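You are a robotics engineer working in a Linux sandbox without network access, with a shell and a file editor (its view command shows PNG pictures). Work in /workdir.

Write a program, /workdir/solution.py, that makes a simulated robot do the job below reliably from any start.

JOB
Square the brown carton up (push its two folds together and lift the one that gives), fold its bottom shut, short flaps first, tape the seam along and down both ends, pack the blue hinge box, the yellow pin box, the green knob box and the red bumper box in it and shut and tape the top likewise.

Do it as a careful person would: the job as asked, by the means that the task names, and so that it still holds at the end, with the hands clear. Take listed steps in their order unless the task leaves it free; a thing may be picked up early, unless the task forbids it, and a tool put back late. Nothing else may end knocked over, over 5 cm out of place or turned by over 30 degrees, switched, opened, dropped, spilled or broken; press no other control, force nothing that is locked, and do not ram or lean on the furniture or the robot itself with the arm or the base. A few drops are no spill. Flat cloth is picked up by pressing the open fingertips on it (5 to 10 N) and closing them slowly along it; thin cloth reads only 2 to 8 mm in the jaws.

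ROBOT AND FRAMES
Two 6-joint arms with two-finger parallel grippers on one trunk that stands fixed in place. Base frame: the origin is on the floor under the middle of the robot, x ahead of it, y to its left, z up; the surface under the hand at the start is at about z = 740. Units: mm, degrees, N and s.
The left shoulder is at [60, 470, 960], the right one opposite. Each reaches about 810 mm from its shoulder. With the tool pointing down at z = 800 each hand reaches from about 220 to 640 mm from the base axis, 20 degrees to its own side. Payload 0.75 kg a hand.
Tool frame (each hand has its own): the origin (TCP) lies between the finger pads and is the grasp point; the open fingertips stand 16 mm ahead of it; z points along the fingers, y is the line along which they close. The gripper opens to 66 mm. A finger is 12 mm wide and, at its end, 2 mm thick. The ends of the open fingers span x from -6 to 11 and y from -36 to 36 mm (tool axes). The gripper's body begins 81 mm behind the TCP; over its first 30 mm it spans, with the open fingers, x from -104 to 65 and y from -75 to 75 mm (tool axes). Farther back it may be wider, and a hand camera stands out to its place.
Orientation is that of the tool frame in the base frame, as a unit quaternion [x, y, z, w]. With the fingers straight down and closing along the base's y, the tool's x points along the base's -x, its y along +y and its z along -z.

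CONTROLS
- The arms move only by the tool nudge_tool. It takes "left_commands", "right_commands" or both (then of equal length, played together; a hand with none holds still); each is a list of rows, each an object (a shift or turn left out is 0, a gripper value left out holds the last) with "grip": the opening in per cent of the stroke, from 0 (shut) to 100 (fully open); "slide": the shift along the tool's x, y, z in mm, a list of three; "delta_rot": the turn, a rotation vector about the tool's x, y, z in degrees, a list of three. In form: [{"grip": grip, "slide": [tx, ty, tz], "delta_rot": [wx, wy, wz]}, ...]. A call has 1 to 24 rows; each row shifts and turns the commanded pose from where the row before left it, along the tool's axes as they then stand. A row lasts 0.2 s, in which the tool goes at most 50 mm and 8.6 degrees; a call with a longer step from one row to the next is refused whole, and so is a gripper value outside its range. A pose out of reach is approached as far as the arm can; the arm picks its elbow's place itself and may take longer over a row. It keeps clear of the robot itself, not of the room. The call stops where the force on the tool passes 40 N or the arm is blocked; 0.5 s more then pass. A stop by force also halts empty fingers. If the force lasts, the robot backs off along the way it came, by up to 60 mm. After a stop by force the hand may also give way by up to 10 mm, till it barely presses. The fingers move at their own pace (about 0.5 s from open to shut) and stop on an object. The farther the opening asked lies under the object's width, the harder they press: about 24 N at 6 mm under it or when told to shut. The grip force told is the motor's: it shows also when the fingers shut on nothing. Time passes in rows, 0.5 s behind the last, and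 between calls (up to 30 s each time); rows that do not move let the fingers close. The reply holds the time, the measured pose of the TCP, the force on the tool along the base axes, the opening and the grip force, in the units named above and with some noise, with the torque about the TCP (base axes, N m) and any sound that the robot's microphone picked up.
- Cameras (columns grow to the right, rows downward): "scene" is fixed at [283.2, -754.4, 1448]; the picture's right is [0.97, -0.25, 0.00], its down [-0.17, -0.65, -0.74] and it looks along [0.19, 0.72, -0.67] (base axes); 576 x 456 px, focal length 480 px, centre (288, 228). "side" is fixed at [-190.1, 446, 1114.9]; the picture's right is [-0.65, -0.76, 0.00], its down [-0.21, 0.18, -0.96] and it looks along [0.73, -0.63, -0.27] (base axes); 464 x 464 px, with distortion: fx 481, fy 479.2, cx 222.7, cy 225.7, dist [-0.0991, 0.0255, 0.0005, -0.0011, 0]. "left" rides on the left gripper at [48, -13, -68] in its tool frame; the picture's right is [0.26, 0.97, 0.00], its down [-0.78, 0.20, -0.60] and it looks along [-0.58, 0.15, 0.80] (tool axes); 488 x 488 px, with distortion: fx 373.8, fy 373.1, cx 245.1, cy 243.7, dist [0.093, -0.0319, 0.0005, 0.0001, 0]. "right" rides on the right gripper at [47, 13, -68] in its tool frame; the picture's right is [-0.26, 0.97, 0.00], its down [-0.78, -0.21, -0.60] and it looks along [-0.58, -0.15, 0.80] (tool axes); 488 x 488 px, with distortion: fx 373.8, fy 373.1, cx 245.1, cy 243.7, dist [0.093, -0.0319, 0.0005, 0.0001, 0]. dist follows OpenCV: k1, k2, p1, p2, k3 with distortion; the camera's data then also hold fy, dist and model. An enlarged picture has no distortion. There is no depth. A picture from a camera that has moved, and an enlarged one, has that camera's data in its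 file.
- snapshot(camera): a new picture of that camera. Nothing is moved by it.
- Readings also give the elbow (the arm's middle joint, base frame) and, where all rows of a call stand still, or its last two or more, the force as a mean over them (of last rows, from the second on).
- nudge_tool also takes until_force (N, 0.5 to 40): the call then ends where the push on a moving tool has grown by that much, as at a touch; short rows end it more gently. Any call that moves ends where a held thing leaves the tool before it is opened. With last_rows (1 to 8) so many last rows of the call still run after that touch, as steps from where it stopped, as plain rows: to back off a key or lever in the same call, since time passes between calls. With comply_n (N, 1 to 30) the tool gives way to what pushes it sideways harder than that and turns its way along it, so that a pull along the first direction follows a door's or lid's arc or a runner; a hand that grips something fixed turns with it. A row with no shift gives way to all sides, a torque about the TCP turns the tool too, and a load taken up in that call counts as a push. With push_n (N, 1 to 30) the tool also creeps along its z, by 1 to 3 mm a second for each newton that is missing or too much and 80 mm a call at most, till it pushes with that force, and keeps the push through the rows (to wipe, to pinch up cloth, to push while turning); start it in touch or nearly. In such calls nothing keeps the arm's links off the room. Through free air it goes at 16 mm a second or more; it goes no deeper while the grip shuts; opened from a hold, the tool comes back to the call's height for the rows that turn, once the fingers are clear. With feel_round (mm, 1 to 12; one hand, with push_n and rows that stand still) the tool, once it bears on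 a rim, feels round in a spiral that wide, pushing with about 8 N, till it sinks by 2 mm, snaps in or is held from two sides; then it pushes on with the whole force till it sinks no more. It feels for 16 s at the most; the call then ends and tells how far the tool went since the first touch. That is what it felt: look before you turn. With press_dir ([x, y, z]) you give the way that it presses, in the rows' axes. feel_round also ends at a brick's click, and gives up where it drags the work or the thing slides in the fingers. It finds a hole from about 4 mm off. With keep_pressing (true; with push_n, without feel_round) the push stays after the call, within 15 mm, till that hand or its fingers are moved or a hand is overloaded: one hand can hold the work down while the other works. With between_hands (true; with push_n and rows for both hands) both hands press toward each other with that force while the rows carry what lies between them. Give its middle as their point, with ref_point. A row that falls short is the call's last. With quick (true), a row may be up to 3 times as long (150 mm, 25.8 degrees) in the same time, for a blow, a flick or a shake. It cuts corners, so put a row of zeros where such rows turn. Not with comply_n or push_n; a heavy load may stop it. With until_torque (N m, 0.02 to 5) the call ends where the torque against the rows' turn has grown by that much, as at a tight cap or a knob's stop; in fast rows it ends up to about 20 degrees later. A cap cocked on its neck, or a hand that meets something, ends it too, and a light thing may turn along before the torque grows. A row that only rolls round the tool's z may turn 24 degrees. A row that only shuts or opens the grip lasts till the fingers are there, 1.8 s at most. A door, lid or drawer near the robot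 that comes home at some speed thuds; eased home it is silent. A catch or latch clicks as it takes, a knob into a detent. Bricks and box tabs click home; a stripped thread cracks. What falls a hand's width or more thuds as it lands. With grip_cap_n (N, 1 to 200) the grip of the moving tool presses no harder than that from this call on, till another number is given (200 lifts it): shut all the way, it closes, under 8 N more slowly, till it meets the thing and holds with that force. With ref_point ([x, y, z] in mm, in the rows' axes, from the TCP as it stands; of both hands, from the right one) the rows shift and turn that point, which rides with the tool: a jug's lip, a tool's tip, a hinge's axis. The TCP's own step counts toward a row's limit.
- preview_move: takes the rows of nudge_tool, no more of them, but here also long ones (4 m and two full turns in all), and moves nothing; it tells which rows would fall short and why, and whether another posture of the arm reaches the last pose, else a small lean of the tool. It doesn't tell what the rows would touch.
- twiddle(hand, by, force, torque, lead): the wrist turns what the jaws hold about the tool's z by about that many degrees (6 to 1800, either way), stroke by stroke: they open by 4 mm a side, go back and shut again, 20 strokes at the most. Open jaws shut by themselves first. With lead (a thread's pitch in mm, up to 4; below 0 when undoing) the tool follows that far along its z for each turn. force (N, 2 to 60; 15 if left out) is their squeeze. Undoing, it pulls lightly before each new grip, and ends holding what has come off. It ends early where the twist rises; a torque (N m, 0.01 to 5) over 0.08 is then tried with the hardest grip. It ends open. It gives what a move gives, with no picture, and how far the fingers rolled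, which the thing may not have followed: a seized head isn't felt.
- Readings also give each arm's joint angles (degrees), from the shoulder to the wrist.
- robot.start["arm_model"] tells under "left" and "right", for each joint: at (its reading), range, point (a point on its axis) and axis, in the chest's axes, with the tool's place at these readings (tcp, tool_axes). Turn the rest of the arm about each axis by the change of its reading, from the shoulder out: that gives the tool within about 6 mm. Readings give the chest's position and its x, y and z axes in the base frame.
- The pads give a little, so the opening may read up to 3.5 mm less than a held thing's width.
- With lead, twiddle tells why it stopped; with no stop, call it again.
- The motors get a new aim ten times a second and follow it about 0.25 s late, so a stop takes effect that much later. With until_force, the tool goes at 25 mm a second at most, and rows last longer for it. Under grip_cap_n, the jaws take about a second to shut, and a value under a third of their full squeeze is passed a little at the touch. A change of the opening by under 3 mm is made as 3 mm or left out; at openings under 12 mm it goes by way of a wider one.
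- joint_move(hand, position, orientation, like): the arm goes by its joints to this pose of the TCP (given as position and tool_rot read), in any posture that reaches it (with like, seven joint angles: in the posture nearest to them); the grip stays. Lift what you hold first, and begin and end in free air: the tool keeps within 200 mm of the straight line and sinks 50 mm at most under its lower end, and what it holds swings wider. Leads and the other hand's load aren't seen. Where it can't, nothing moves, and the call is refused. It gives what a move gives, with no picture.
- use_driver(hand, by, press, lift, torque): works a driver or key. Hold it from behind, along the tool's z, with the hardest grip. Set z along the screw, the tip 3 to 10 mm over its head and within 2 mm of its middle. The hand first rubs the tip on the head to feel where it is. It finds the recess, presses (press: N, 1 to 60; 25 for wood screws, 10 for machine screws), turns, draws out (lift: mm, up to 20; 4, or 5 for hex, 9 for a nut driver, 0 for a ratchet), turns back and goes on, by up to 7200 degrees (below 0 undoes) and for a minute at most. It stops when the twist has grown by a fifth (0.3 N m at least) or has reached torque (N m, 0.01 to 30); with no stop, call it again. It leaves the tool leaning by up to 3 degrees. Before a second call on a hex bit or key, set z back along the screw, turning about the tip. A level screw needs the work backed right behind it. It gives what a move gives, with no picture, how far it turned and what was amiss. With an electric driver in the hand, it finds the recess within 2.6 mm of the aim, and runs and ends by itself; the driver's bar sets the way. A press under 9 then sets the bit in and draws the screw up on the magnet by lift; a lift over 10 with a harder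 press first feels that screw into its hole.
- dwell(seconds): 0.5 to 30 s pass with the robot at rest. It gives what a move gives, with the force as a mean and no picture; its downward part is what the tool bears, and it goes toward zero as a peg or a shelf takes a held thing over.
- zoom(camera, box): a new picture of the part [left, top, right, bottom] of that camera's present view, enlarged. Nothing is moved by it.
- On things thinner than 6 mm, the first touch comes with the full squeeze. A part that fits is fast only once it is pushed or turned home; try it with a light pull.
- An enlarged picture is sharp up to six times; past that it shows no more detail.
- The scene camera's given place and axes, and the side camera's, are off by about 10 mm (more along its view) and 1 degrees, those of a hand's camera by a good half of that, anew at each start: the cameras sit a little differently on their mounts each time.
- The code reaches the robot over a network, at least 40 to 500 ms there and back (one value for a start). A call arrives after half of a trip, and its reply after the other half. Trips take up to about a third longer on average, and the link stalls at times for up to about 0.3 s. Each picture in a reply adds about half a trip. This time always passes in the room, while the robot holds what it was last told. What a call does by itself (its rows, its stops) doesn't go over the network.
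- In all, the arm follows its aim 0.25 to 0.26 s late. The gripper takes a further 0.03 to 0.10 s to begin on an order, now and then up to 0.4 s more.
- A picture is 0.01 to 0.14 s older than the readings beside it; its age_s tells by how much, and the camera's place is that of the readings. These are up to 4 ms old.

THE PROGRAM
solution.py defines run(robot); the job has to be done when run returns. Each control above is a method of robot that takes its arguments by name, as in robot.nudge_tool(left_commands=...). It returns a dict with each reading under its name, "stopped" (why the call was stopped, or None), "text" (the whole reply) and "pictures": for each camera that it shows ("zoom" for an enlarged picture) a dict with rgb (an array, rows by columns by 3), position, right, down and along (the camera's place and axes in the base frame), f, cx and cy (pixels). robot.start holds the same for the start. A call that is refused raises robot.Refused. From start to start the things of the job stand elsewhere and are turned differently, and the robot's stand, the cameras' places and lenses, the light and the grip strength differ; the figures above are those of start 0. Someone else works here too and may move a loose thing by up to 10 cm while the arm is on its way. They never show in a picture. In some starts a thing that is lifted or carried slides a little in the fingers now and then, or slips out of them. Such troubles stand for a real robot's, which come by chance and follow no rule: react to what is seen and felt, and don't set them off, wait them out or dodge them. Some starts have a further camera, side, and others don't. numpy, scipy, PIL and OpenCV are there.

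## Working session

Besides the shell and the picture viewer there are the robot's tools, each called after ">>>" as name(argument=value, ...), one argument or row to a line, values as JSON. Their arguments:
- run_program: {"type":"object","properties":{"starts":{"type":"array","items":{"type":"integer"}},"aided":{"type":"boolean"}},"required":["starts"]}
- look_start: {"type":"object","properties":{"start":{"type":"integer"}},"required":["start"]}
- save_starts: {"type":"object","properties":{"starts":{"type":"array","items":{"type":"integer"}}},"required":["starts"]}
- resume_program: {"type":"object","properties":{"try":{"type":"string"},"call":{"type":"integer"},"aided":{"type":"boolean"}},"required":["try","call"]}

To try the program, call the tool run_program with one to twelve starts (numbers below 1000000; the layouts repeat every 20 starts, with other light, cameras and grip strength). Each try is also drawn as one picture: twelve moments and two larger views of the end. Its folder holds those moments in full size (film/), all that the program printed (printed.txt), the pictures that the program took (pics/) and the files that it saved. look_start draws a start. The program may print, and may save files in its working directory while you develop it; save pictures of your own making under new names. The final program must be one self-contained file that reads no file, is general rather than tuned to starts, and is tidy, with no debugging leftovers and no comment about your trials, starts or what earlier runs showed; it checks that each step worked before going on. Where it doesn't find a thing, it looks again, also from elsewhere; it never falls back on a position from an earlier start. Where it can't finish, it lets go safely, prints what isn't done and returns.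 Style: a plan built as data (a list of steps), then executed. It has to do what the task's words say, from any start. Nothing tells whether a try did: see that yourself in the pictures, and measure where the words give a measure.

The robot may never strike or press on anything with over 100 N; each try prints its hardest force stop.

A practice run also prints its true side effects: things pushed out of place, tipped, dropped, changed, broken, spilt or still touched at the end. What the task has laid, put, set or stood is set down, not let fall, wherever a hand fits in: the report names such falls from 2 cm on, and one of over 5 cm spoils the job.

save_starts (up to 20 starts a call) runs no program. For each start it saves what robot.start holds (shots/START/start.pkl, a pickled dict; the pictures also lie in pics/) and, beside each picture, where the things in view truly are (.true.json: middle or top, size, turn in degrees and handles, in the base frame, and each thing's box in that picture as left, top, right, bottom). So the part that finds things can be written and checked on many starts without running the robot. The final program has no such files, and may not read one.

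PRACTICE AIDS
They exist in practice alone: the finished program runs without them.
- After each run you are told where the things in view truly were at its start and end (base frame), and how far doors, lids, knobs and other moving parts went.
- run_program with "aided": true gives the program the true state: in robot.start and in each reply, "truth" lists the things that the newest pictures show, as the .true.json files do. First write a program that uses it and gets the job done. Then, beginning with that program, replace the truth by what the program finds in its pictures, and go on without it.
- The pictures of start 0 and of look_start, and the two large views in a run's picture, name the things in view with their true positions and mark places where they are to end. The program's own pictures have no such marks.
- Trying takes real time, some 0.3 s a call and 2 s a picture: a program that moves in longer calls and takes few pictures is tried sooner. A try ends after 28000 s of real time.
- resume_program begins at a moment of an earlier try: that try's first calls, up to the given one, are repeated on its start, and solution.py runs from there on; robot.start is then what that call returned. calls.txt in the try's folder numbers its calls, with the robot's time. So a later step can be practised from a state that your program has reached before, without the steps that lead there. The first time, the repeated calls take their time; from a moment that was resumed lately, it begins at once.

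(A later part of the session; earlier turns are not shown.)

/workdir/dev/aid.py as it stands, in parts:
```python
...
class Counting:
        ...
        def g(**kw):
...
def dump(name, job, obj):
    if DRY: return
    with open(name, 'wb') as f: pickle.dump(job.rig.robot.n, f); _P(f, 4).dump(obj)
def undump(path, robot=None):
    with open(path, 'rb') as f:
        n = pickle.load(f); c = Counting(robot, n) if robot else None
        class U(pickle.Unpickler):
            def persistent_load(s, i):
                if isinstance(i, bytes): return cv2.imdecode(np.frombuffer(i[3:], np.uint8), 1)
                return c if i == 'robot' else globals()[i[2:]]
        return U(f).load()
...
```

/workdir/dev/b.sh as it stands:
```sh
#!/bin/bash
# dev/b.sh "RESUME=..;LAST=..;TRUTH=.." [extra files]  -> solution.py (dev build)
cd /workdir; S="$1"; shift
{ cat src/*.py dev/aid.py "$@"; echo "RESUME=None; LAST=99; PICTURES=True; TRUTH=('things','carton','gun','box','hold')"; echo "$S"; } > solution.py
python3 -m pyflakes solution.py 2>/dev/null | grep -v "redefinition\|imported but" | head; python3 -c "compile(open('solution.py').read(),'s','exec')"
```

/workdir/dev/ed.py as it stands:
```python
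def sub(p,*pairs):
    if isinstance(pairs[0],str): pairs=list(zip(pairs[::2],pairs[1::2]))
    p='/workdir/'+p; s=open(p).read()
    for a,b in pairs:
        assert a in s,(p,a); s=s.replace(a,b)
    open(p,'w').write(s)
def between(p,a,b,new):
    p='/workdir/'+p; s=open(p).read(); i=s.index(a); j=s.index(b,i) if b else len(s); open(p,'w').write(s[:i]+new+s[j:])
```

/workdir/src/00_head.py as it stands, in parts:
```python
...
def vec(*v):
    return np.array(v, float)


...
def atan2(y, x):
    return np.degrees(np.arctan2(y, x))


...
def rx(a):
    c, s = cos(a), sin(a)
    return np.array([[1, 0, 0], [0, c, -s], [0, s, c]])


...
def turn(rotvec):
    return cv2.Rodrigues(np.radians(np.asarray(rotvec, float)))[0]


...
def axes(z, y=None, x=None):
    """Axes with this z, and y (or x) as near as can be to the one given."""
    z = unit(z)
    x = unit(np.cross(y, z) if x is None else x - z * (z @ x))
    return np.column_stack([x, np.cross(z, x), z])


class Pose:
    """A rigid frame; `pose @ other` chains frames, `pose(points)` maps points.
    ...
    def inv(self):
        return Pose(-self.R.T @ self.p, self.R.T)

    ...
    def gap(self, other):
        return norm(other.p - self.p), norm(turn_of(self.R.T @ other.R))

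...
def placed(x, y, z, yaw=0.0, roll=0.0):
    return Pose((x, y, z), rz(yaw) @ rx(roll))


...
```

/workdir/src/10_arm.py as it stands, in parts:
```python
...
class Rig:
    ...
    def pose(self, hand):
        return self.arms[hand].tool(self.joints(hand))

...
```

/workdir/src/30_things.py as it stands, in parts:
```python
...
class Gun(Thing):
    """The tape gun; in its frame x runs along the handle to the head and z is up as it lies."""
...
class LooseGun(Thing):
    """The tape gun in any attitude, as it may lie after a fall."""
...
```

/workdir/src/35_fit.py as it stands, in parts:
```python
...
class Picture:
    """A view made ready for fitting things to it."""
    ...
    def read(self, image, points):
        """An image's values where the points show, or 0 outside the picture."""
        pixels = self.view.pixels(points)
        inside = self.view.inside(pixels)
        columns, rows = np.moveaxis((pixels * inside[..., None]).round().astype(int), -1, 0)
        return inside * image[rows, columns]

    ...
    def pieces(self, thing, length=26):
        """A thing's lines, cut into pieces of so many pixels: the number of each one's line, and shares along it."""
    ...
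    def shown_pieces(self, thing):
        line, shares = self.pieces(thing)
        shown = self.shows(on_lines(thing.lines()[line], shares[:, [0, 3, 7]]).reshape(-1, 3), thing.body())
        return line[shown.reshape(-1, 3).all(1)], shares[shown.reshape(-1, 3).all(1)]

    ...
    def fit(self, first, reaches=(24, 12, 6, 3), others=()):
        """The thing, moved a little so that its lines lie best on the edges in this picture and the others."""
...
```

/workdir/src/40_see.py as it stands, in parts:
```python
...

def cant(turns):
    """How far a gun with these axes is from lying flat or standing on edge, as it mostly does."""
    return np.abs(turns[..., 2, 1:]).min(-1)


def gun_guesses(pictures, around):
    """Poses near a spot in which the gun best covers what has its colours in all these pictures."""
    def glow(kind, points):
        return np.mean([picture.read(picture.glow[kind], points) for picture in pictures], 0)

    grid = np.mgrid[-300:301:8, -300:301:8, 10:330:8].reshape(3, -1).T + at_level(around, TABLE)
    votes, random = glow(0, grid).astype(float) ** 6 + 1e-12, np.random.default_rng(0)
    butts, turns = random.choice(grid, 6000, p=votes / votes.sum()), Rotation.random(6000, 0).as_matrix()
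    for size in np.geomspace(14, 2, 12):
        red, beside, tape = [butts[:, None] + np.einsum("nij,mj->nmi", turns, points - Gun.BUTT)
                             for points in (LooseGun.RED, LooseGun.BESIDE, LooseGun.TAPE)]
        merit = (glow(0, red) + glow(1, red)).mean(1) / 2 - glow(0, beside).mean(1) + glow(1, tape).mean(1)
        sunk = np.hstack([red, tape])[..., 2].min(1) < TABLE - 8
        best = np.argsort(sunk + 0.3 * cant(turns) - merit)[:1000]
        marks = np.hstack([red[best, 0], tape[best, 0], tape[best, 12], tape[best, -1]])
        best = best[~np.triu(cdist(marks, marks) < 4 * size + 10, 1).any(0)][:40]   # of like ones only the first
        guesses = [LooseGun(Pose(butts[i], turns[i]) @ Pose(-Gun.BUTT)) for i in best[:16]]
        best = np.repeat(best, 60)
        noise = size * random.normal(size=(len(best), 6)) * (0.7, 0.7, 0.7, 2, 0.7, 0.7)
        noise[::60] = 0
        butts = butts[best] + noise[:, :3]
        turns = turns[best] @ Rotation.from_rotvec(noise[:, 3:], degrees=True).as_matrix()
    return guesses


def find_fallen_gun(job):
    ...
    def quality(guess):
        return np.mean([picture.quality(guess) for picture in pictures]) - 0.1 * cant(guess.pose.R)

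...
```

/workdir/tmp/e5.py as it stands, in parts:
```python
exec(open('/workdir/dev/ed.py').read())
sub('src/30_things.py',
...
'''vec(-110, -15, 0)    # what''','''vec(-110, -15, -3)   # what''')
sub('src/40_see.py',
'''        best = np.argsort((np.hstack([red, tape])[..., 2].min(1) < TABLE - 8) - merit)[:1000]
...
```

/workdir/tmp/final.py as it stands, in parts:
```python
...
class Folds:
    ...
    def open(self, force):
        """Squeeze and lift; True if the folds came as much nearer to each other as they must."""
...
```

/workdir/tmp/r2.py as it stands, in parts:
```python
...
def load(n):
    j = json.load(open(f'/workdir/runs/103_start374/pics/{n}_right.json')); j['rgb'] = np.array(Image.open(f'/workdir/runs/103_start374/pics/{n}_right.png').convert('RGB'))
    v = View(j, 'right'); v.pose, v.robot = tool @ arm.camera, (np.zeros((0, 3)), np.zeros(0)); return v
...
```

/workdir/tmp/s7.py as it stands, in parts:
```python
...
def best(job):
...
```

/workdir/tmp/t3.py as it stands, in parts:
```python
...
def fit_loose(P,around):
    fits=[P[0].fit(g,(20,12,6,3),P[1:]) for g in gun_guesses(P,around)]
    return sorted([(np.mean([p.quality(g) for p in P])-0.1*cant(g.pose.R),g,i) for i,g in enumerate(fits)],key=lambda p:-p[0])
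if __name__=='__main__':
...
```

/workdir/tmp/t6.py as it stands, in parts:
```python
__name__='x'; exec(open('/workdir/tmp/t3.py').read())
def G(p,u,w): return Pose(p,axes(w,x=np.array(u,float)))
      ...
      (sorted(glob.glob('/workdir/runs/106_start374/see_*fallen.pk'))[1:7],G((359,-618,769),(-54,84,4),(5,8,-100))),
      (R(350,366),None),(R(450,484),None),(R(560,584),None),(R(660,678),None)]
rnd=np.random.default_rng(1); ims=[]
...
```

View /workdir/tmp/a.png

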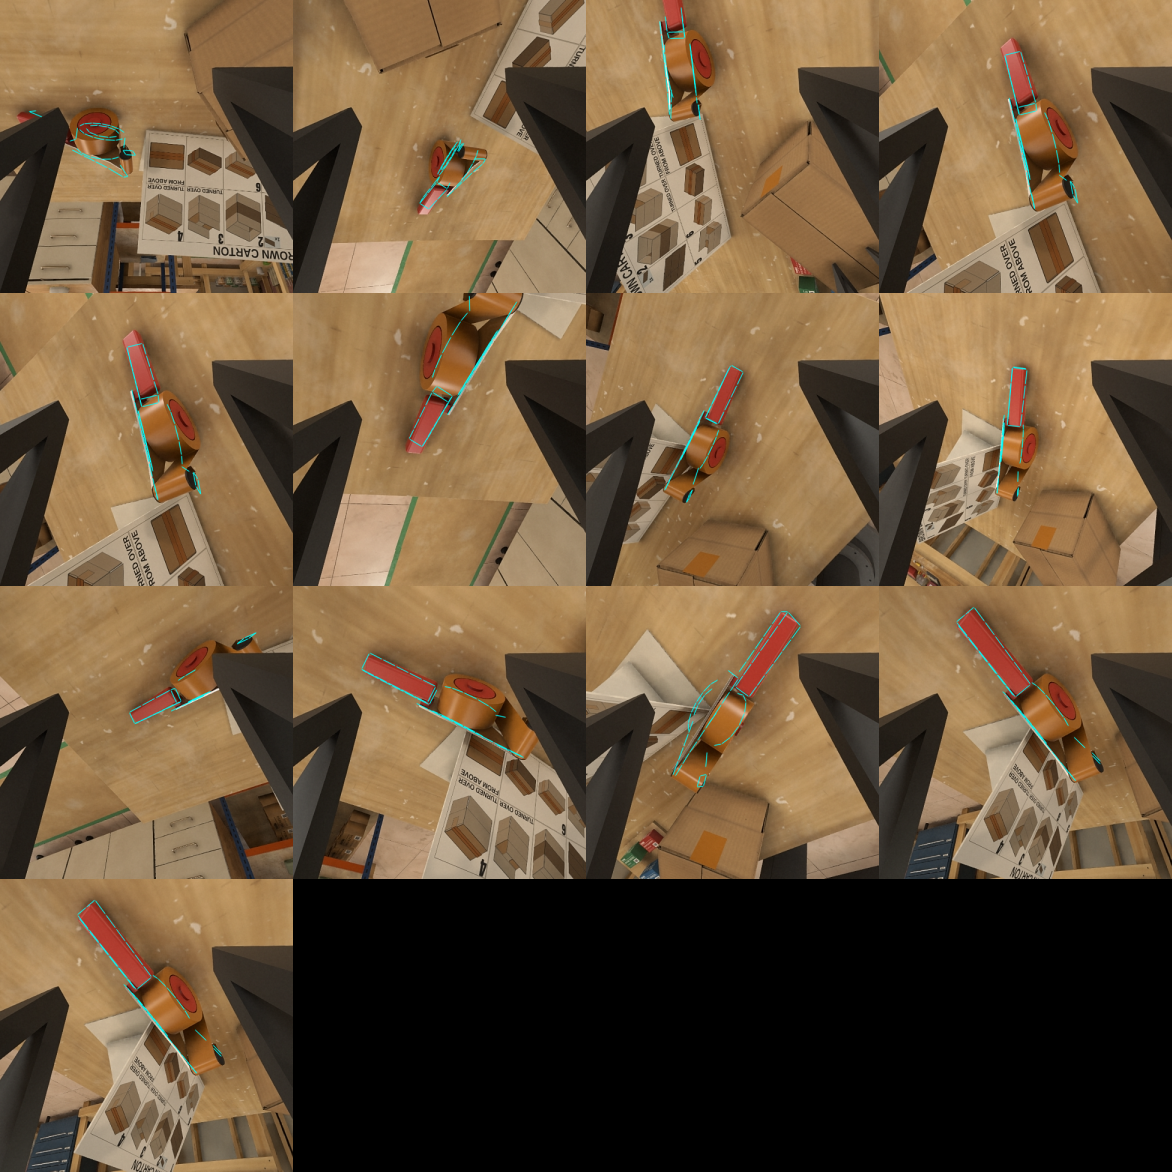

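```bash
cd /workdir && cp -r src old/src17 && cat > tmp/e6.py <<'E'
exec(open('dev/ed.py').read())
sub('src/40_see.py','''def cant(turns):
    """How far a gun with these axes is from lying flat or standing on edge, as it mostly does."""
    return np.abs(turns[..., 2, 1:]).min(-1)
''','''def cant(turns):
    """By how many degrees a gun with these axes is rolled from lying flat or standing on edge, as it mostly does."""
    return (atan2(turns[..., 2, 1], turns[..., 2, 2]) + 45) % 90 - 45
''',
'''        best = np.argsort(sunk + 0.3 * cant(turns) - merit)[:1000]''','''        best = np.argsort(sunk + np.abs(cant(turns)) / 200 - merit)[:1000]''',
'''        turns = turns[best] @ Rotation.from_rotvec(noise[:, 3:], degrees=True).as_matrix()
''','''        turns = turns[best] @ turn(noise[:, 3:])
        turns[1::2] = turns[1::2] @ turn(-cant(turns[1::2])[:, None] * X)
''',
''' - 0.1 * cant(guess.pose.R)''',''' - abs(cant(guess.pose.R)) / 600''')
sub('tmp/t3.py','-0.1*cant(g.pose.R)','-abs(cant(g.pose.R))/600')
sub('tmp/t6.py','(R(450,484),None),(R(560,584),None)','(R(450,484),G((584,-560,791),(-1,94,35),(-100,-1,1))),(R(560,584),G((602,-479,791),(-23,90,36),(-97,-25,0)))')
E
python3 tmp/e6.py; grep -n "def turn\b\|def turn(" -A4 src/00_head.py; grep -n "def atan2" -A3 src/00_head.py; cat > /tmp/c.py <<'E'
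exec(open('/workdir/dev/off.py').read())
R=Rotation.random(5,0).as_matrix(); c=cant(R); print(c, cant(R@turn(-c[:,None]*X)), cant(R@turn(c[:,None]*X)))
E
python3 /tmp/c.py
```

```text
85:def turn(rotvec):
86-    return cv2.Rodrigues(np.radians(np.asarray(rotvec, float)))[0]
87-
88-
89-def turn_of(matrix):
62:def atan2(y, x):
63-    return np.degrees(np.arctan2(y, x))
64-
65-Traceback (most recent call last):
  File "/tmp/c.py", line 2, in <module>
    R=Rotation.random(5,0).as_matrix(); c=cant(R); print(c, cant(R@turn(-c[:,None]*X)), cant(R@turn(c[:,None]*X)))
                                                                   ~~~~^^^^^^^^^^^^^^
  File "/workdir/src/00_head.py", line 86, in turn
    return cv2.Rodrigues(np.radians(np.asarray(rotvec, float)))[0]
           ~~~~~~~~~~~~~^^^^^^^^^^^^^^^^^^^^^^^^^^^^^^^^^^^^^^^
cv2.error: OpenCV(4.12.0) /io/opencv/modules/calib3d/src/calibration_base.cpp:131: error: (-2:Unspecified error) in function 'void cv::Rodrigues(cv::InputArray, cv::OutputArray, cv::OutputArray)'
> Input matrix must be 1x3 or 3x1 for a rotation vector, or 3x3 for a rotation matrix:
>     '((srcSz == Size(3, 1) || srcSz == Size(1, 3)) && srccn == 1) || (srcSz == Size(1, 1) && srccn == 3) || (srcSz == Size(3, 3) && srccn == 1)'
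> where
>     'srcSz' is [3 x 5]
```

```bash
cd /workdir && cat > tmp/e6.py <<'E'
exec(open('dev/ed.py').read())
sub('src/40_see.py','''        turns = turns[best] @ turn(noise[:, 3:])
        turns[1::2] = turns[1::2] @ turn(-cant(turns[1::2])[:, None] * X)
''','''        turns = turns[best] @ Rotation.from_rotvec(noise[:, 3:], degrees=True).as_matrix()
        turns[1::2] = turns[1::2] @ Rotation.from_euler("x", -cant(turns[1::2])[:, None], degrees=True).as_matrix()
''')
E
python3 tmp/e6.py;  cat > /tmp/c.py <<'E'
exec(open('/workdir/dev/off.py').read())
R=Rotation.random(5,0).as_matrix(); c=cant(R); print(c, cant(R@Rotation.from_euler("x", -cant(R)[:, None], degrees=True).as_matrix()))
E
python3 /tmp/c.py; time python3 tmp/t6.py
```

```text
[-17.3  34.6  -5.3  24.9 -28.4] [0. 0. 0. 0. 0.]
0.25/15 0.24/15 0.17/1 0.25/0 0.24/12 0.16/8 0.23/4 0.17/11
0.19/0 0.22/0 0.22/0 0.19/11 0.20/4 !0.16/5 0.18/0 !0.16/5
0.13/2 0.12/7 0.19/1 0.17/0 0.18/0 0.19/0 0.12/3 0.17/2
0.17/2 0.19/0 0.18/6 0.18/0 0.15/1 0.22/1 0.17/0 0.21/2
[475, -392, 764] u[66, 75, 4] w[-2, 7, -100]
0.16/1 0.16/0 0.14/1 0.16/2 0.14/8 0.16/1 0.15/1 0.15/1
0.15/15 !0.11/10 0.22/14 0.16/8 0.15/6 0.22/14 0.16/8 0.21/11
!0.16/11 !0.13/11 !0.13/10 !0.14/7 !0.16/11 0.27/14 0.26/1 0.27/14
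[612, -494, 789] u[-17, 92, 36] w[-98, -19, 1]
0.20/3 0.20/0 0.20/1 0.21/14 0.21/0 0.21/11 0.21/14 0.20/14
real	2m10.801s
user	2m29.972s
sys	0m0.168s
```

```bash
cd /workdir && cat > tmp/t8.py <<'E'
__name__='x'; exec(open('/workdir/tmp/t3.py').read())
import pickle
def G(p,u,w): return Pose(p,axes(w,x=np.array(u,float)))
L=sorted(glob.glob('/workdir/runs/109_start374/see_*loose.pk'))
def R(a,b): return [f for f in sorted(glob.glob('/workdir/runs/110_start374/see_*.pk')) if a<=int(f.split('see_')[1][:3])<=b and ('loose' in f or 'tape' in f)]
sets=[(L[:10],placed(562,-634.5,773,85.5)),(L[14:22],G((539,-498,791),(86,37,36),(-40,92,0))),
      ([f'/workdir/runs/108_start374/see_{n}_tape.pk' for n in (281,284,287,293,299,305)],G((494,-638,792),(-46,82,34),(-87,-49,0))),
      (sorted(glob.glob('/workdir/runs/106_start374/see_*fallen.pk'))[1:7],G((359,-618,769),(-54,84,4),(5,8,-100))),
      (R(350,366),G((475,-392,764),(66,75,4),(-2,7,-100))),(R(450,484),G((584,-560,791),(-1,94,35),(-100,-1,1))),(R(560,584),G((602,-479,791),(-23,90,36),(-97,-25,0))),(R(660,678),G((612,-494,789),(-17,92,36),(-98,-19,1)))]
def parts(p,g):
    line,sh=p.shown_pieces(g)
    if len(line)<6: return 0,len(line),len(p.pieces(g)[0])
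    q=p.quality(g); return q*(len(line)+10),len(line),len(p.pieces(g)[0])
rnd=np.random.default_rng(1); out=[]
for n,(F,T) in enumerate(sets):
    P=[Picture(undump(f)['view']) for f in F]
    for k in range(8):
        S=[P[i] for i in rnd.choice(len(P),3,replace=False)]; gs=gun_guesses(S,vec(430,-520,0))
        B=Pose(Gun.BUTT)
        extra=[LooseGun(g.pose@B@Pose(R=rx(a-cant(g.pose.R)))@B.inv()) for g in gs[:4] for a in (0,90,180,270)]
        rows=[]
        for g in gs+extra:
            f=S[0].fit(g,(20,12,6,3),S[1:]); rows.append((f.pose.gap(T),cant(f.pose.R),[parts(p,f) for p in S],f.pose.p,f.pose.R))
        out.append((n,rows))
pickle.dump(out,open('/workdir/tmp/t8.pk','wb'))
E
time python3 tmp/t8.py; cat > tmp/t9.py <<'E'
import pickle,numpy as np
out=pickle.load(open('/workdir/tmp/t8.pk','rb'))
ok=lambda r:r[0][0]<12 and r[0][1]<12
for n in range(8): print(n,' '.join(','.join(str(i) for i,r in enumerate(rows) if ok(r))[:14].ljust(14)+'|' for m,rows in out if m==n))
for name,idx in (('16',range(16)),('8+12',[*range(8),*range(16,28)]),('4+16',[*range(4),*range(16,32)]),('8+8',[*range(8),*range(16,24)]),('all',range(32))):
  for prior in (10,30,60,1000):
    for pen in (0,1/600,1/300):
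        good=0; marg=[]
        for n,rows in out:
            rs=[rows[i] for i in idx]; sc=np.array([np.mean([s/(k+prior)*(30+prior)/40 for s,k,t in r[2]])-abs(r[1])*pen for r in rs]); o=np.array([ok(r) for r in rs])
            good+=o[sc.argmax()]; marg.append(sc[o].max(initial=0)-sc[~o].max(initial=0))
        print(name,prior,f'{pen:.4f}',good,len(out),np.round(np.percentile(marg,(5,25,50)),3))
E
python3 tmp/t9.py
```

```text
0 0,9,15,16     | 15            | 0,1,2,6,7,11,1| 0,16          | 0,1,2,4,5,12,1| 0,1,6,8,11,16,| 0,3,4,5,10,16,| 1,5,11,20     |
1 0,16,20,24,30 | 0,1,2,3,5,6,16| 0,1,16,20,26  | 0,1,11,16,20,3| 0,1,2,3,4,7,9,|               | 0,1,16,20,26,3|               |
2 1,2,20,24     | 1,6,7,14,20,28| 0,1,2,3,4,16,2| 0,1,2,3,4,5,16| 0,1,2,3,4,8,16| 0,1,2,4,5,7,16| 0,1,2,3,5,10,1| 0,1,2,3,4,5,16|
3 0,1,2,3,4,5,16| 0,9,16,25     | 0,1,6,16,20   | 0,2,16,24,29  | 0,1,7,14,16,20| 0,1,4,9,16,20 | 0,16          | 0,1,2,9,11,16,|
4 0,1,2,16,20,24| 0,1,16,20     | 1,5,10,13,20  | 0,1,2,16,20,24| 0,7,8,10,16   | 0,1,2,16,20,24| 0,1,2,6,16,20,| 0,1,2,6,16,20,|
5 1,2,6,15,16,20| 16,20,24,28   | 14,16,20,24,28| 0,1,4,6,8,16,2| 0,1,2,3,6,7,13| 14,16,20,24,28| 0,1,4,6,8,16,2| 11,16,20,24,28|
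6 18,26,30      | 18,22,26,30   | 18,22,26,30   | 18,22,26,30   | 18,26,30      | 2,7,10,11,12,1| 1,2,4,10,11,12| 2,7,10,11,12,1|
7 0,2,3,7,16,20,| 0,2,3,7,16,20,| 0,1,2,3,6,7,16| 10,14,18,22,26| 0,16,20,24,28 | 11,16,20,24,30| 10,14,18,22,26| 0,1,2,5,14,16,|
16 10 0.0000 54 64 [-0.185  0.017  0.062]
16 10 0.0017 56 64 [-0.155  0.05   0.077]
16 10 0.0033 56 64 [-0.117  0.055  0.089]
16 30 0.0000 54 64 [-0.208  0.024  0.068]
16 30 0.0017 56 64 [-0.175  0.056  0.085]
16 30 0.0033 56 64 [-0.133  0.056  0.098]
16 60 0.0000 54 64 [-0.228  0.032  0.074]
16 60 0.0017 56 64 [-0.189  0.059  0.095]
16 60 0.0033 56 64 [-0.146  0.059  0.105]
16 1000 0.0000 56 64 [-0.263  0.051  0.097]
16 1000 0.0017 56 64 [-0.22   0.063  0.109]
16 1000 0.0033 56 64 [-0.181  0.067  0.12 ]
8+12 10 0.0000 59 64 [-0.011  0.038  0.063]
8+12 10 0.0017 61 64 [0.004 0.057 0.079]
8+12 10 0.0033 61 64 [0.006 0.062 0.096]
8+12 30 0.0000 58 64 [-0.005  0.053  0.071]
8+12 30 0.0017 60 64 [0.004 0.061 0.1  ]
8+12 30 0.0033 61 64 [0.005 0.068 0.11 ]
8+12 60 0.0000 60 64 [-0.002  0.06   0.086]
8+12 60 0.0017 60 64 [0.003 0.068 0.104]
8+12 60 0.0033 60 64 [0.005 0.073 0.122]
8+12 1000 0.0000 60 64 [-0.002  0.073  0.113]
8+12 1000 0.0017 60 64 [0.001 0.084 0.131]
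8+12 1000 0.0033 60 64 [0.002 0.089 0.139]
4+16 10 0.0000 61 64 [0.001 0.045 0.066]
4+16 10 0.0017 61 64 [0.005 0.063 0.079]
4+16 10 0.0033 61 64 [0.006 0.064 0.096]
4+16 30 0.0000 60 64 [0.001 0.06  0.077]
4+16 30 0.0017 60 64 [0.004 0.07  0.1  ]
4+16 30 0.0033 61 64 [0.005 0.071 0.111]
4+16 60 0.0000 60 64 [0.002 0.066 0.087]
4+16 60 0.0017 60 64 [0.004 0.074 0.106]
4+16 60 0.0033 60 64 [0.005 0.079 0.122]
4+16 1000 0.0000 60 64 [0.    0.086 0.115]
4+16 1000 0.0017 60 64 [0.001 0.093 0.132]
4+16 1000 0.0033 60 64 [0.002 0.096 0.146]
8+8 10 0.0000 59 64 [-0.012  0.038  0.062]
8+8 10 0.0017 61 64 [0.004 0.058 0.079]
8+8 10 0.0033 61 64 [0.006 0.062 0.096]
8+8 30 0.0000 58 64 [-0.007  0.053  0.071]
8+8 30 0.0017 60 64 [0.003 0.061 0.102]
8+8 30 0.0033 61 64 [0.005 0.068 0.115]
8+8 60 0.0000 58 64 [-0.003  0.06   0.086]
8+8 60 0.0017 60 64 [0.003 0.068 0.107]
8+8 60 0.0033 60 64 [0.005 0.073 0.127]
8+8 1000 0.0000 60 64 [-0.002  0.073  0.113]
8+8 1000 0.0017 60 64 [0.001 0.084 0.134]
8+8 1000 0.0033 60 64 [0.002 0.089 0.146]
all 10 0.0000 60 64 [-0.012  0.039  0.062]
all 10 0.0017 62 64 [0.015 0.058 0.075]
all 10 0.0033 62 64 [0.026 0.062 0.09 ]
all 30 0.0000 59 64 [-0.01   0.051  0.073]
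all 30 0.0017 61 64 [0.018 0.063 0.091]
all 30 0.0033 62 64 [0.03  0.067 0.106]
all 60 0.0000 59 64 [-0.008  0.062  0.082]
all 60 0.0017 61 64 [0.02  0.07  0.098]
all 60 0.0033 61 64 [0.033 0.073 0.113]
all 1000 0.0000 61 64 [0.004 0.065 0.105]
all 1000 0.0017 61 64 [0.033 0.083 0.121]
all 1000 0.0033 61 64 [0.039 0.083 0.136]
real	3m36.093s
user	3m59.581s
sys	0m0.252s
```

```bash
cd /workdir && cat > tmp/e6.py <<'E'
exec(open('dev/ed.py').read())
sub('src/40_see.py','''        turns[1::2] = turns[1::2] @ Rotation.from_euler("x", -cant(turns[1::2])[:, None], degrees=True).as_matrix()
''','',
'''        guesses = [LooseGun(Pose(butts[i], turns[i]) @ Pose(-Gun.BUTT)) for i in best[:16]]
''','''        poses = [Pose(butts[i], turns[i]) for i in best[:8]]
''',
'''    return guesses
''','''    # Colours say little about the roll round the handle, so the likely ones are all tried.
    poses += [pose @ Pose(R=rx(angle - cant(pose.R))) for pose in poses[:4] for angle in range(0, 360, 90)]
    return [LooseGun(pose @ Pose(-Gun.BUTT)) for pose in poses]
''',
'/ 600','/ 300')
sub('tmp/t3.py','/600','/300')
E
python3 tmp/e6.py; time python3 tmp/t6.py; dev/b.sh "RESUME='104_start374/11';DROPS=[('w',16),('w',14),('w',12),('w',10),('t',-60),None];PATCH='adopt(job, robot)'" tmp/p6.py
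```

```text
0.24/1 !0.06/22 0.17/6 0.26/0 0.24/16 0.16/8 0.23/4 0.16/2
0.19/16 0.21/8 0.22/16 0.19/18 0.20/12 0.15/10 0.18/2 0.15/10
0.13/8 0.13/12 0.19/16 0.17/20 0.18/4 0.19/0 0.12/16 0.17/1
0.16/8 0.19/8 0.17/20 0.18/8 0.15/2 0.21/8 0.17/4 0.20/12
[475, -392, 764] u[66, 75, 4] w[-2, 7, -100]
0.16/0 0.15/8 0.12/1 0.16/0 0.14/6 0.16/0 0.14/8 0.14/8
0.15/8 0.22/16 0.22/16 0.16/0 0.15/8 0.22/16 0.16/0 0.21/8
0.23/20 0.24/14 0.23/18 0.23/22 0.23/20 0.27/18 0.26/1 0.27/18
[612, -494, 790] u[-17, 92, 36] w[-98, -19, 1]
0.20/2 0.20/2 0.20/18 0.21/20 0.21/8 0.21/20 0.21/20 0.20/8
real	2m53.768s
user	3m19.000s
sys	0m0.176s
```

>>> resume_program(
  try="106_start374",
  call=263,
  aided=true,
)

```text
start 374: the program ran to its end; ended at 1400 s after 485 calls; force stops 0; side effects: spares carton back bottom is still touched; spares carton front bottom is still touched; picture: runs/111_start374/film.png
truly, at the start (base frame, mm): brown carton middle [449.0, -124.0, 742.0], turned -100.0 degrees; blue hinge box middle [388.0, 191.0, 769.0], turned -88.0 degrees; brown carton inside top [405.0, -116.0, 828.0], turned -100.0 degrees; yellow pin box middle [392.0, 77.0, 764.0], turned -88.0 degrees; green knob box middle [478.0, 194.0, 769.0], turned -88.0 degrees; red bumper box middle [482.0, 79.0, 761.0], turned -88.0 degrees; spares board middle [435.0, 138.0, 744.0], turned -88.0 degrees; brown carton left bottom flap middle [367.0, -74.0, 749.0], turned to 0.0 degrees (shut 90.0, open 0.0); brown carton front bottom flap middle [357.0, -107.0, 742.0], turned to 0.0 degrees (shut 90.0, open 0.0); brown carton back bottom flap middle [327.0, -275.0, 752.0], turned to 0.0 degrees (shut 90.0, open 0.0); brown carton left wall middle [456.0, -90.0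, 749.0], turned to 2.0 degrees (shut 90.0, open 0.0); brown carton back wall middle [419.0, -291.0, 752.0], turned to 178.0 degrees (shut 90.0, open 0.0); brown carton left top flap middle [544.0, -106.0, 749.0], turned to 0.0 degrees (shut 90.0, open 0.0); brown carton front top flap middle [542.0, -141.0, 742.0], turned to 0.0 degrees (shut 90.0, open 0.0); brown carton back top flap middle [511.0, -308.0, 752.0], turned to 0.0 degrees (shut 90.0, open 0.0)
truly, at the end (base frame, mm): brown carton middle [310.0, -241.0, 876.0], turned -53.0 degrees; blue hinge box middle [388.0, 191.0, 769.0], turned -88.0 degrees; brown carton inside top [379.0, -189.0, 921.0], turned -53.0 degrees; yellow pin box middle [392.0, 77.0, 764.0], turned -88.0 degrees; green knob box middle [478.0, 194.0, 769.0], turned -88.0 degrees; red bumper box middle [482.0, 79.0, 761.0], turned -88.0 degrees; brown carton left bottom flap middle [332.0, -129.0, 923.0], turned to 90.0 degrees (shut 90.0, open 0.0); brown carton front bottom flap middle [344.0, -215.0, 927.0], turned to 90.3 degrees (shut 90.0, open 0.0); brown carton back bottom flap middle [416.0, -166.0, 927.0], turned to 90.3 degrees (shut 90.0, open 0.0); brown carton left wall middle [306.0, -93.0, 876.0], turned to 88.4 degrees (shut 90.0, open 0.0); brown carton back wall middle [451.0, -140.0, 876.0], turned to 91.6 degrees (shut 90.0, open 0.0); brown carton right bottom flap middle [429.0, -252.0, 923.0], turned to 90.0 degrees (shut 90.0, open 0.0); brown carton left top flap middle [307.0, -94.0, 786.0], turned to 0.0 degrees (shut 90.0, open 0.0); brown carton back top flap middle [451.0, -139.0, 783.0], turned to -0.6 degrees (shut 90.0, open 0.0); brown carton right wall middle [454.0, -287.0, 876.0], turned to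 88.4 degrees (shut 90.0, open 0.0); brown carton right top flap middle [454.0, -287.0, 786.0], turned to 0.1 degrees (shut 90.0, open 0.0)
truly, parts that move: brown carton left bottom flap turns from 90 (shut) to 0 (open) degrees: 0 at the start, 0 to 90.1 on the way, 90 at the end; brown carton front bottom flap turns from 90 (shut) to 0 (open) degrees: 0 at the start, 0 to 90.3 on the way, 90.3 at the end; brown carton back bottom flap turns from 90 (shut) to 0 (open) degrees: 0 at the start, 0 to 90.3 on the way, 90.3 at the end; brown carton left wall turns from 90 (shut) to 0 (open) degrees: 2 at the start, 2 to 88.5 on the way, 88.4 at the end; brown carton back wall turns from 90 (shut) to 0 (open) degrees: 178 at the start, 91.5 to 178 on the way, 91.6 at the end; brown carton left top flap turns from 90 (shut) to 0 (open) degrees: 0 at the start, 0 to 0 on the way, 0 at the end; brown carton front top flap turns from 90 (shut) to 0 (open) degrees: 0 at the start, 0 to 3.6 on the way, 3.5 at the end; brown carton back top flap turns from 90 (shut) to 0 (open) degrees: 0 at the start, -11.3 to 2 on the way, -0.6 at the end
   #504 STOPPED: stopped in row 23 (right hand): the held thing left the tool; the commanded pose is now the measured one
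FAILED #504 stopped in row 23 (right hand): the held thing left the tool; the commanded pose is now the measured one
   #612 STOPPED: stopped in row 10 (right hand): the held thing left the tool; the commanded pose is now the measured one
FAILED #612 stopped in row 10 (right hand): the held thing left the tool; the commanded pose is now the measured one
end 748 [380, -191, 876] yaw127 k2 u[90, 90, 90, 90]
```

```bash
cd /workdir && sed 's/ Le\[[^|]*|.*$//' runs/111_start374/notes.txt | cut -c1-150
```

```text
IN HAND #263
DROP ('w',16) #266 true ?
#283 loose 0.16 0.27 [ 571.7 -591.9  770.5] [ 0. -0.  1.]
#286 loose 0.19 0.29 [ 571.9 -592.2  771.3] [ 0. -0.  1.]
true ?
FOUND [572,-592,771] u[-35,94,1] w[0,-1,100]
#289 saw tape q0.29 at[571,-592,773] 110 moved[-1,0] -0
#298 glance tape True q0.23 moved[0,-2,1] -0
#299 at the thing
#300 gripped 21.6
#305 laid
#318 loose 0.25 0.26 [ 475.3 -558.9  773.3] [-0.  0.  1.]
#321 loose 0.26 0.27 [ 475.6 -559.1  772.5] [-0.  0.  1.]
true ?
FOUND [476,-559,772] u[98,22,1] w[-1,0,100]
#324 saw tape q0.33 at[476,-559,769] 13 moved[0,0] -0
#333 glance tape True q0.23 moved[-1,0,3] 0 err[-5,-5,3] -0.4
#334 at the thing
#335 gripped 21.6
#337 hold[-39,-15,-3] phi44 tw-1 roller[-455,39,-154]
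#340 hold[-40,-15,-3] phi46 tw-0 roller[-321,114,-164]
#343 hold[-39,-15,-3] phi46 tw-0 roller[-210,3,-60]
IN HAND #343
   #345 heard thud
DROP ('w',14) #347 true ?
#361 loose 0.26 0.27 [ 561.  -415.6  772.5] [ 0. -0.  1.]
#364 loose 0.25 0.24 [ 561.2 -415.6  772.6] [ 0. -0.  1.]
true ?
FOUND [561,-416,773] u[6,100,0] w[1,0,100]
#367 saw tape q0.28 at[562,-416,774] 87 moved[1,-1] 0
#373 glance tape True q0.25 moved[0,-1,0] -0
#374 at the thing
#375 gripped 21.6
#379 laid
#392 loose 0.25 0.25 [ 470.4 -560.5  772.8] [-0.  0.  1.]
#395 loose 0.26 0.28 [ 470.5 -560.5  772.7] [-0. -0.  1.]
true ?
FOUND [470,-561,773] u[98,22,1] w[-1,0,100]
#398 saw tape q0.33 at[471,-561,769] 12 moved[0,-1] 0
#404 glance tape True q0.23 moved[-1,-1,3] 0 err[-6,-5,3] 0.5
#405 at the thing
#406 gripped 21.6
#408 hold[-41,-15,-3] phi44 tw-0 roller[-453,44,-154]
#411 hold[-42,-15,-2] phi46 tw1 roller[-315,123,-168]
#414 hold[-42,-15,-2] phi46 tw0 roller[-206,4,-64]
IN HAND #414
DROP ('w',12) #418 true ?
#432 loose 0.23 0.26 [ 526.2 -458.1  790.3] [-0.8  0.6  0. ]
#435 loose 0.23 0.21 [ 526.3 -458.   790.1] [-0.8  0.6  0. ]
true ?
FOUND [526,-458,790] u[56,75,36] w[-80,60,1]
#438 saw tape q0.23 at[528,-461,796] 53 moved[2,-3] -0
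#443 glance tape True q0.24 moved[3,4,4] -0
#444 at the thing
#445 gripped 33.8
#450 laid
#463 loose 0.11 0.10 [ 278.3 -613.   834.8] [-0.2  1.   0. ]
#466 loose 0.12 0.09 [ 268.9 -618.4  809. ] [-0.2  1.  -0. ]
#469 loose 0.11 0.15 [ 270.1 -612.1  829.4] [-0.1  1.   0. ]
#472 loose 0.10 0.05 [ 260.  -612.4  803.8] [-0.1  1.   0. ]
#481 loose 0.13 0.19 [ 261.  -618.9  790.3] [ 0.2 -1.   0.1]
#484 loose 0.12 0.08 [ 258.2 -620.7  769.8] [ 0.2 -1.   0.1]
#487 loose 0.12 0.18 [ 260.8 -621.   767.7] [ 0.2 -1.   0.1]
true ?
FOUND [261,-621,768] u[-96,-15,25] w[17,-98,7]
#490 saw tape q0.19 at[257,-620,772] -171 moved[-3,0] -0
#499 glance tape True q0.24 moved[3,-6,-5] 4
#500 at the thing
#501 gripped 34.2
   #504 STOPPED: stopped in row 23 (right hand): the held thing left the tool; the commanded pose is now the measured one
FAILED #504 stopped in row 23 (right hand): the held thing left the tool; the commanded pose is now the measured one
#521 loose 0.17 0.19 [ 394.7 -624.5  764.5] [ 0.1  0.  -1. ]
#524 loose 0.17 0.16 [ 394.1 -623.5  765.9] [ 0.1  0.  -1. ]
true ?
FOUND [394,-623,766] u[99,-6,9] w[10,4,-99]
#527 saw tape q0.18 at[392,-625,763] -3 moved[-2,-2] -0
#534 glance tape True q0.21 moved[3,3,6] 0
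#535 at the thing
#536 gripped 22.0
#541 laid
#554 loose 0.26 0.26 [ 474.1 -560.3  772.3] [-0. -0.  1.]
#557 loose 0.26 0.26 [ 474.5 -560.3  772.1] [-0. -0.  1.]
true ?
FOUND [474,-560,772] u[98,22,1] w[-1,0,100]
#560 saw tape q0.32 at[475,-560,769] 13 moved[0,0] 1
#567 glance tape True q0.25 moved[-1,-1,4] -0 err[-6,-4,4] -0.1
#568 at the thing
#569 gripped 22.0
#571 hold[-42,-15,0] phi44 tw-2 roller[-456,39,-155]
#574 hold[-36,-15,16] phi51 tw-0 roller[-325,125,-165]
#577 hold[-37,-15,18] phi53 tw1 roller[-210,8,-60]
IN HAND #577
DROP ('w',10) #582 true ?
#596 loose 0.26 0.30 [ 446.4 -682.   773.9] [-0. -0.  1.]
#599 loose 0.26 0.27 [ 446.8 -682.3  774. ] [-0. -0.  1.]
true ?
FOUND [447,-682,774] u[81,-58,0] w[-1,-1,100]
#602 saw tape q0.27 at[448,-682,772] -35 moved[1,0] 1
#609 glance tape True q0.26 moved[-2,0,2] -1
#610 at the thing
#611 gripped 21.6
   #612 STOPPED: stopped in row 10 (right hand): the held thing left the tool; the commanded pose is now the measured one
FAILED #612 stopped in row 10 (right hand): the held thing left the tool; the commanded pose is now the measured one
#629 loose 0.24 0.24 [ 417.7 -681.7  773.6] [0. 0. 1.]
#632 loose 0.25 0.25 [ 417.9 -681.9  773.6] [-0.  0.  1.]
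true ?
FOUND [418,-682,774] u[78,-62,0] w[0,0,100]
#635 saw tape q0.25 at[418,-682,774] -38 moved[0,0] -0
#644 glance tape True q0.26 moved[-1,1,2] 0
#645 at the thing
#646 gripped 21.6
#650 laid
#663 loose 0.25 0.25 [ 471.6 -561.3  772.9] [-0.  0.  1.]
#666 loose 0.26 0.27 [ 471.8 -561.2  772.6] [-0.  0.  1.]
true ?
FOUND [472,-561,773] u[98,20,1] w[-1,0,100]
#669 saw tape q0.33 at[472,-562,769] 12 moved[0,0] 0
#678 glance tape True q0.22 moved[-1,0,2] 0 err[-6,-4,2] -0.0
#679 at the thing
#680 gripped 21.6
#682 hold[-39,-15,-2] phi44 tw-1 roller[-456,45,-153]
#685 hold[-39,-15,-1] phi46 tw-0 roller[-314,122,-165]
#688 hold[-38,-15,-2] phi46 tw-0 roller[-208,1,-58]
IN HAND #688
   #690 heard rip
DROP ('t',-60) #692 true [434.0,-243.0,1065.0] yaw113.0 tilt91 h[435.0,-249.0,1160.0]
   #693 heard snap
#694 hold[-38,-15,-2] phi46 LOST
#700 down
#712 saw tape q0.30 at[535,-544,769] 13 moved[67,13] 1
#715 saw tape q0.32 at[536,-544,769] 14 moved[1,0] 0
#724 glance tape True q0.23 moved[0,-1,2] 0 err[-5,-5,2] 0.2
#725 at the thing
#726 gripped 21.6
#728 hold[-39,-15,-1] phi45 tw0 roller[-479,-20,-154]
#731 hold[-39,-15,0] phi47 tw1 roller[-341,57,-165]
#734 hold[-39,-15,0] phi47 tw1 roller[-205,2,-59]
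IN HAND #734
#735 hold[-39,-15,-1] phi47 tw1 roller[-205,2,-59]
#741 down
#748 saw tape q0.33 at[472,-556,769] 13 moved[4,1] 0
#748 gun back 5 mm 0 deg
```

```bash
cd /workdir && ls runs/111_start374/film runs/111_start374 | head -80; sed -n '180,192p' runs/111_start374/calls.txt | cut -c1-200; grep -n "^ *\(44[3-9]\|45[0-3]\|50[0-5]\)\b" runs/111_start374/calls.txt | cut -c1-220; grep "#4[45]\|#50[0-4]" runs/111_start374/notes.txt
```

```text
runs/111_start374:
calls.txt
film
film.png
notes.txt
pics
printed.txt
see_277_loose.pk
see_280_loose.pk
see_283_loose.pk
see_286_loose.pk
see_289_tape.pk
see_298_glance.pk
see_306_noter.pk
see_312_loose.pk
see_315_loose.pk
see_318_loose.pk
see_321_loose.pk
see_324_tape.pk
see_333_glance.pk
see_337_hold.pk
see_340_hold.pk
see_343_hold.pk
see_355_loose.pk
see_358_loose.pk
see_361_loose.pk
see_364_loose.pk
see_367_tape.pk
see_373_glance.pk
see_380_noter.pk
see_386_loose.pk
see_389_loose.pk
see_392_loose.pk
see_395_loose.pk
see_398_tape.pk
see_404_glance.pk
see_408_hold.pk
see_411_hold.pk
see_414_hold.pk
see_426_loose.pk
see_429_loose.pk
see_432_loose.pk
see_435_loose.pk
see_438_tape.pk
see_443_glance.pk
see_451_noter.pk
see_457_loose.pk
see_460_loose.pk
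see_463_loose.pk
see_466_loose.pk
see_469_loose.pk
see_472_loose.pk
see_475_loose.pk
see_478_loose.pk
see_481_loose.pk
see_484_loose.pk
see_487_loose.pk
see_490_tape.pk
see_499_glance.pk
see_515_loose.pk
see_518_loose.pk
see_521_loose.pk
see_524_loose.pk
see_527_tape.pk
see_534_glance.pk
see_542_noter.pk
see_548_loose.pk
see_551_loose.pk
see_554_loose.pk
see_557_loose.pk
see_560_tape.pk
see_567_glance.pk
see_571_hold.pk
see_574_hold.pk
see_577_hold.pk
see_590_loose.pk
see_593_loose.pk
see_596_loose.pk
see_599_loose.pk
see_602_tape.pk
180 360.9 s nudge_tool
181 362.1 s nudge_tool
182 363.4 s nudge_tool
183 364.9 s nudge_tool
184 366.4 s nudge_tool
185 367.6 s nudge_tool
186 369.0 s nudge_tool
187 370.0 s nudge_tool
188 371.0 s nudge_tool
189 373.6 s nudge_tool
190 374.6 s nudge_tool
191 377.3 s nudge_tool
192 378.4 s dwell
443:443 811.3 s snapshot
444:444 813.7 s nudge_tool
445:445 814.7 s nudge_tool
446:446 820.1 s nudge_tool
447:447 825.5 s nudge_tool
448:448 830.9 s nudge_tool
449:449 836.3 s nudge_tool
450:450 838.3 s nudge_tool
451:451 838.4 s snapshot
452:452 840.2 s nudge_tool
453:453 842.5 s nudge_tool
500:500 924.7 s nudge_tool
501:501 926.5 s nudge_tool
502:502 931.9 s nudge_tool
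503:503 937.3 s nudge_tool
504:504 943.0 s nudge_tool
505:505 943.7 s nudge_tool
#443 glance tape True q0.24 moved[3,4,4] -0
#444 at the thing Le[3,2,4] f[-4,6,-20] w66 Re[0,0,0] f[-3,1,4] w50 | d[-2,-8,0] r[0,0,0] k2 u[90,90,90,90]
#445 gripped 33.8 Le[3,2,4] f[-4,6,-20] w66 Re[0,0,0] f[-3,1,4] w34 | d[-2,-8,0] r[0,0,0] k2 u[90,90,90,90]
#450 laid Le[3,2,4] f[-2,3,-20] w66 Re[5,-4,7] f[-5,3,-13] w36 | d[-2,-9,0] r[0,0,0] k2 u[90,90,90,90]
#500 at the thing Le[3,2,4] f[-4,6,-20] w66 Re[-2,2,0] f[1,-1,1] w50 | d[-2,-9,0] r[0,0,0] k2 u[90,90,90,90]
#501 gripped 34.2 Le[3,2,4] f[-2,3,-20] w66 Re[-2,5,0] f[1,-2,2] w34 | d[-2,-9,0] r[0,0,0] k2 u[90,90,90,90]
   #504 STOPPED: stopped in row 23 (right hand): the held thing left the tool; the commanded pose is now the measured one
FAILED #504 stopped in row 23 (right hand): the held thing left the tool; the commanded pose is now the measured one
```

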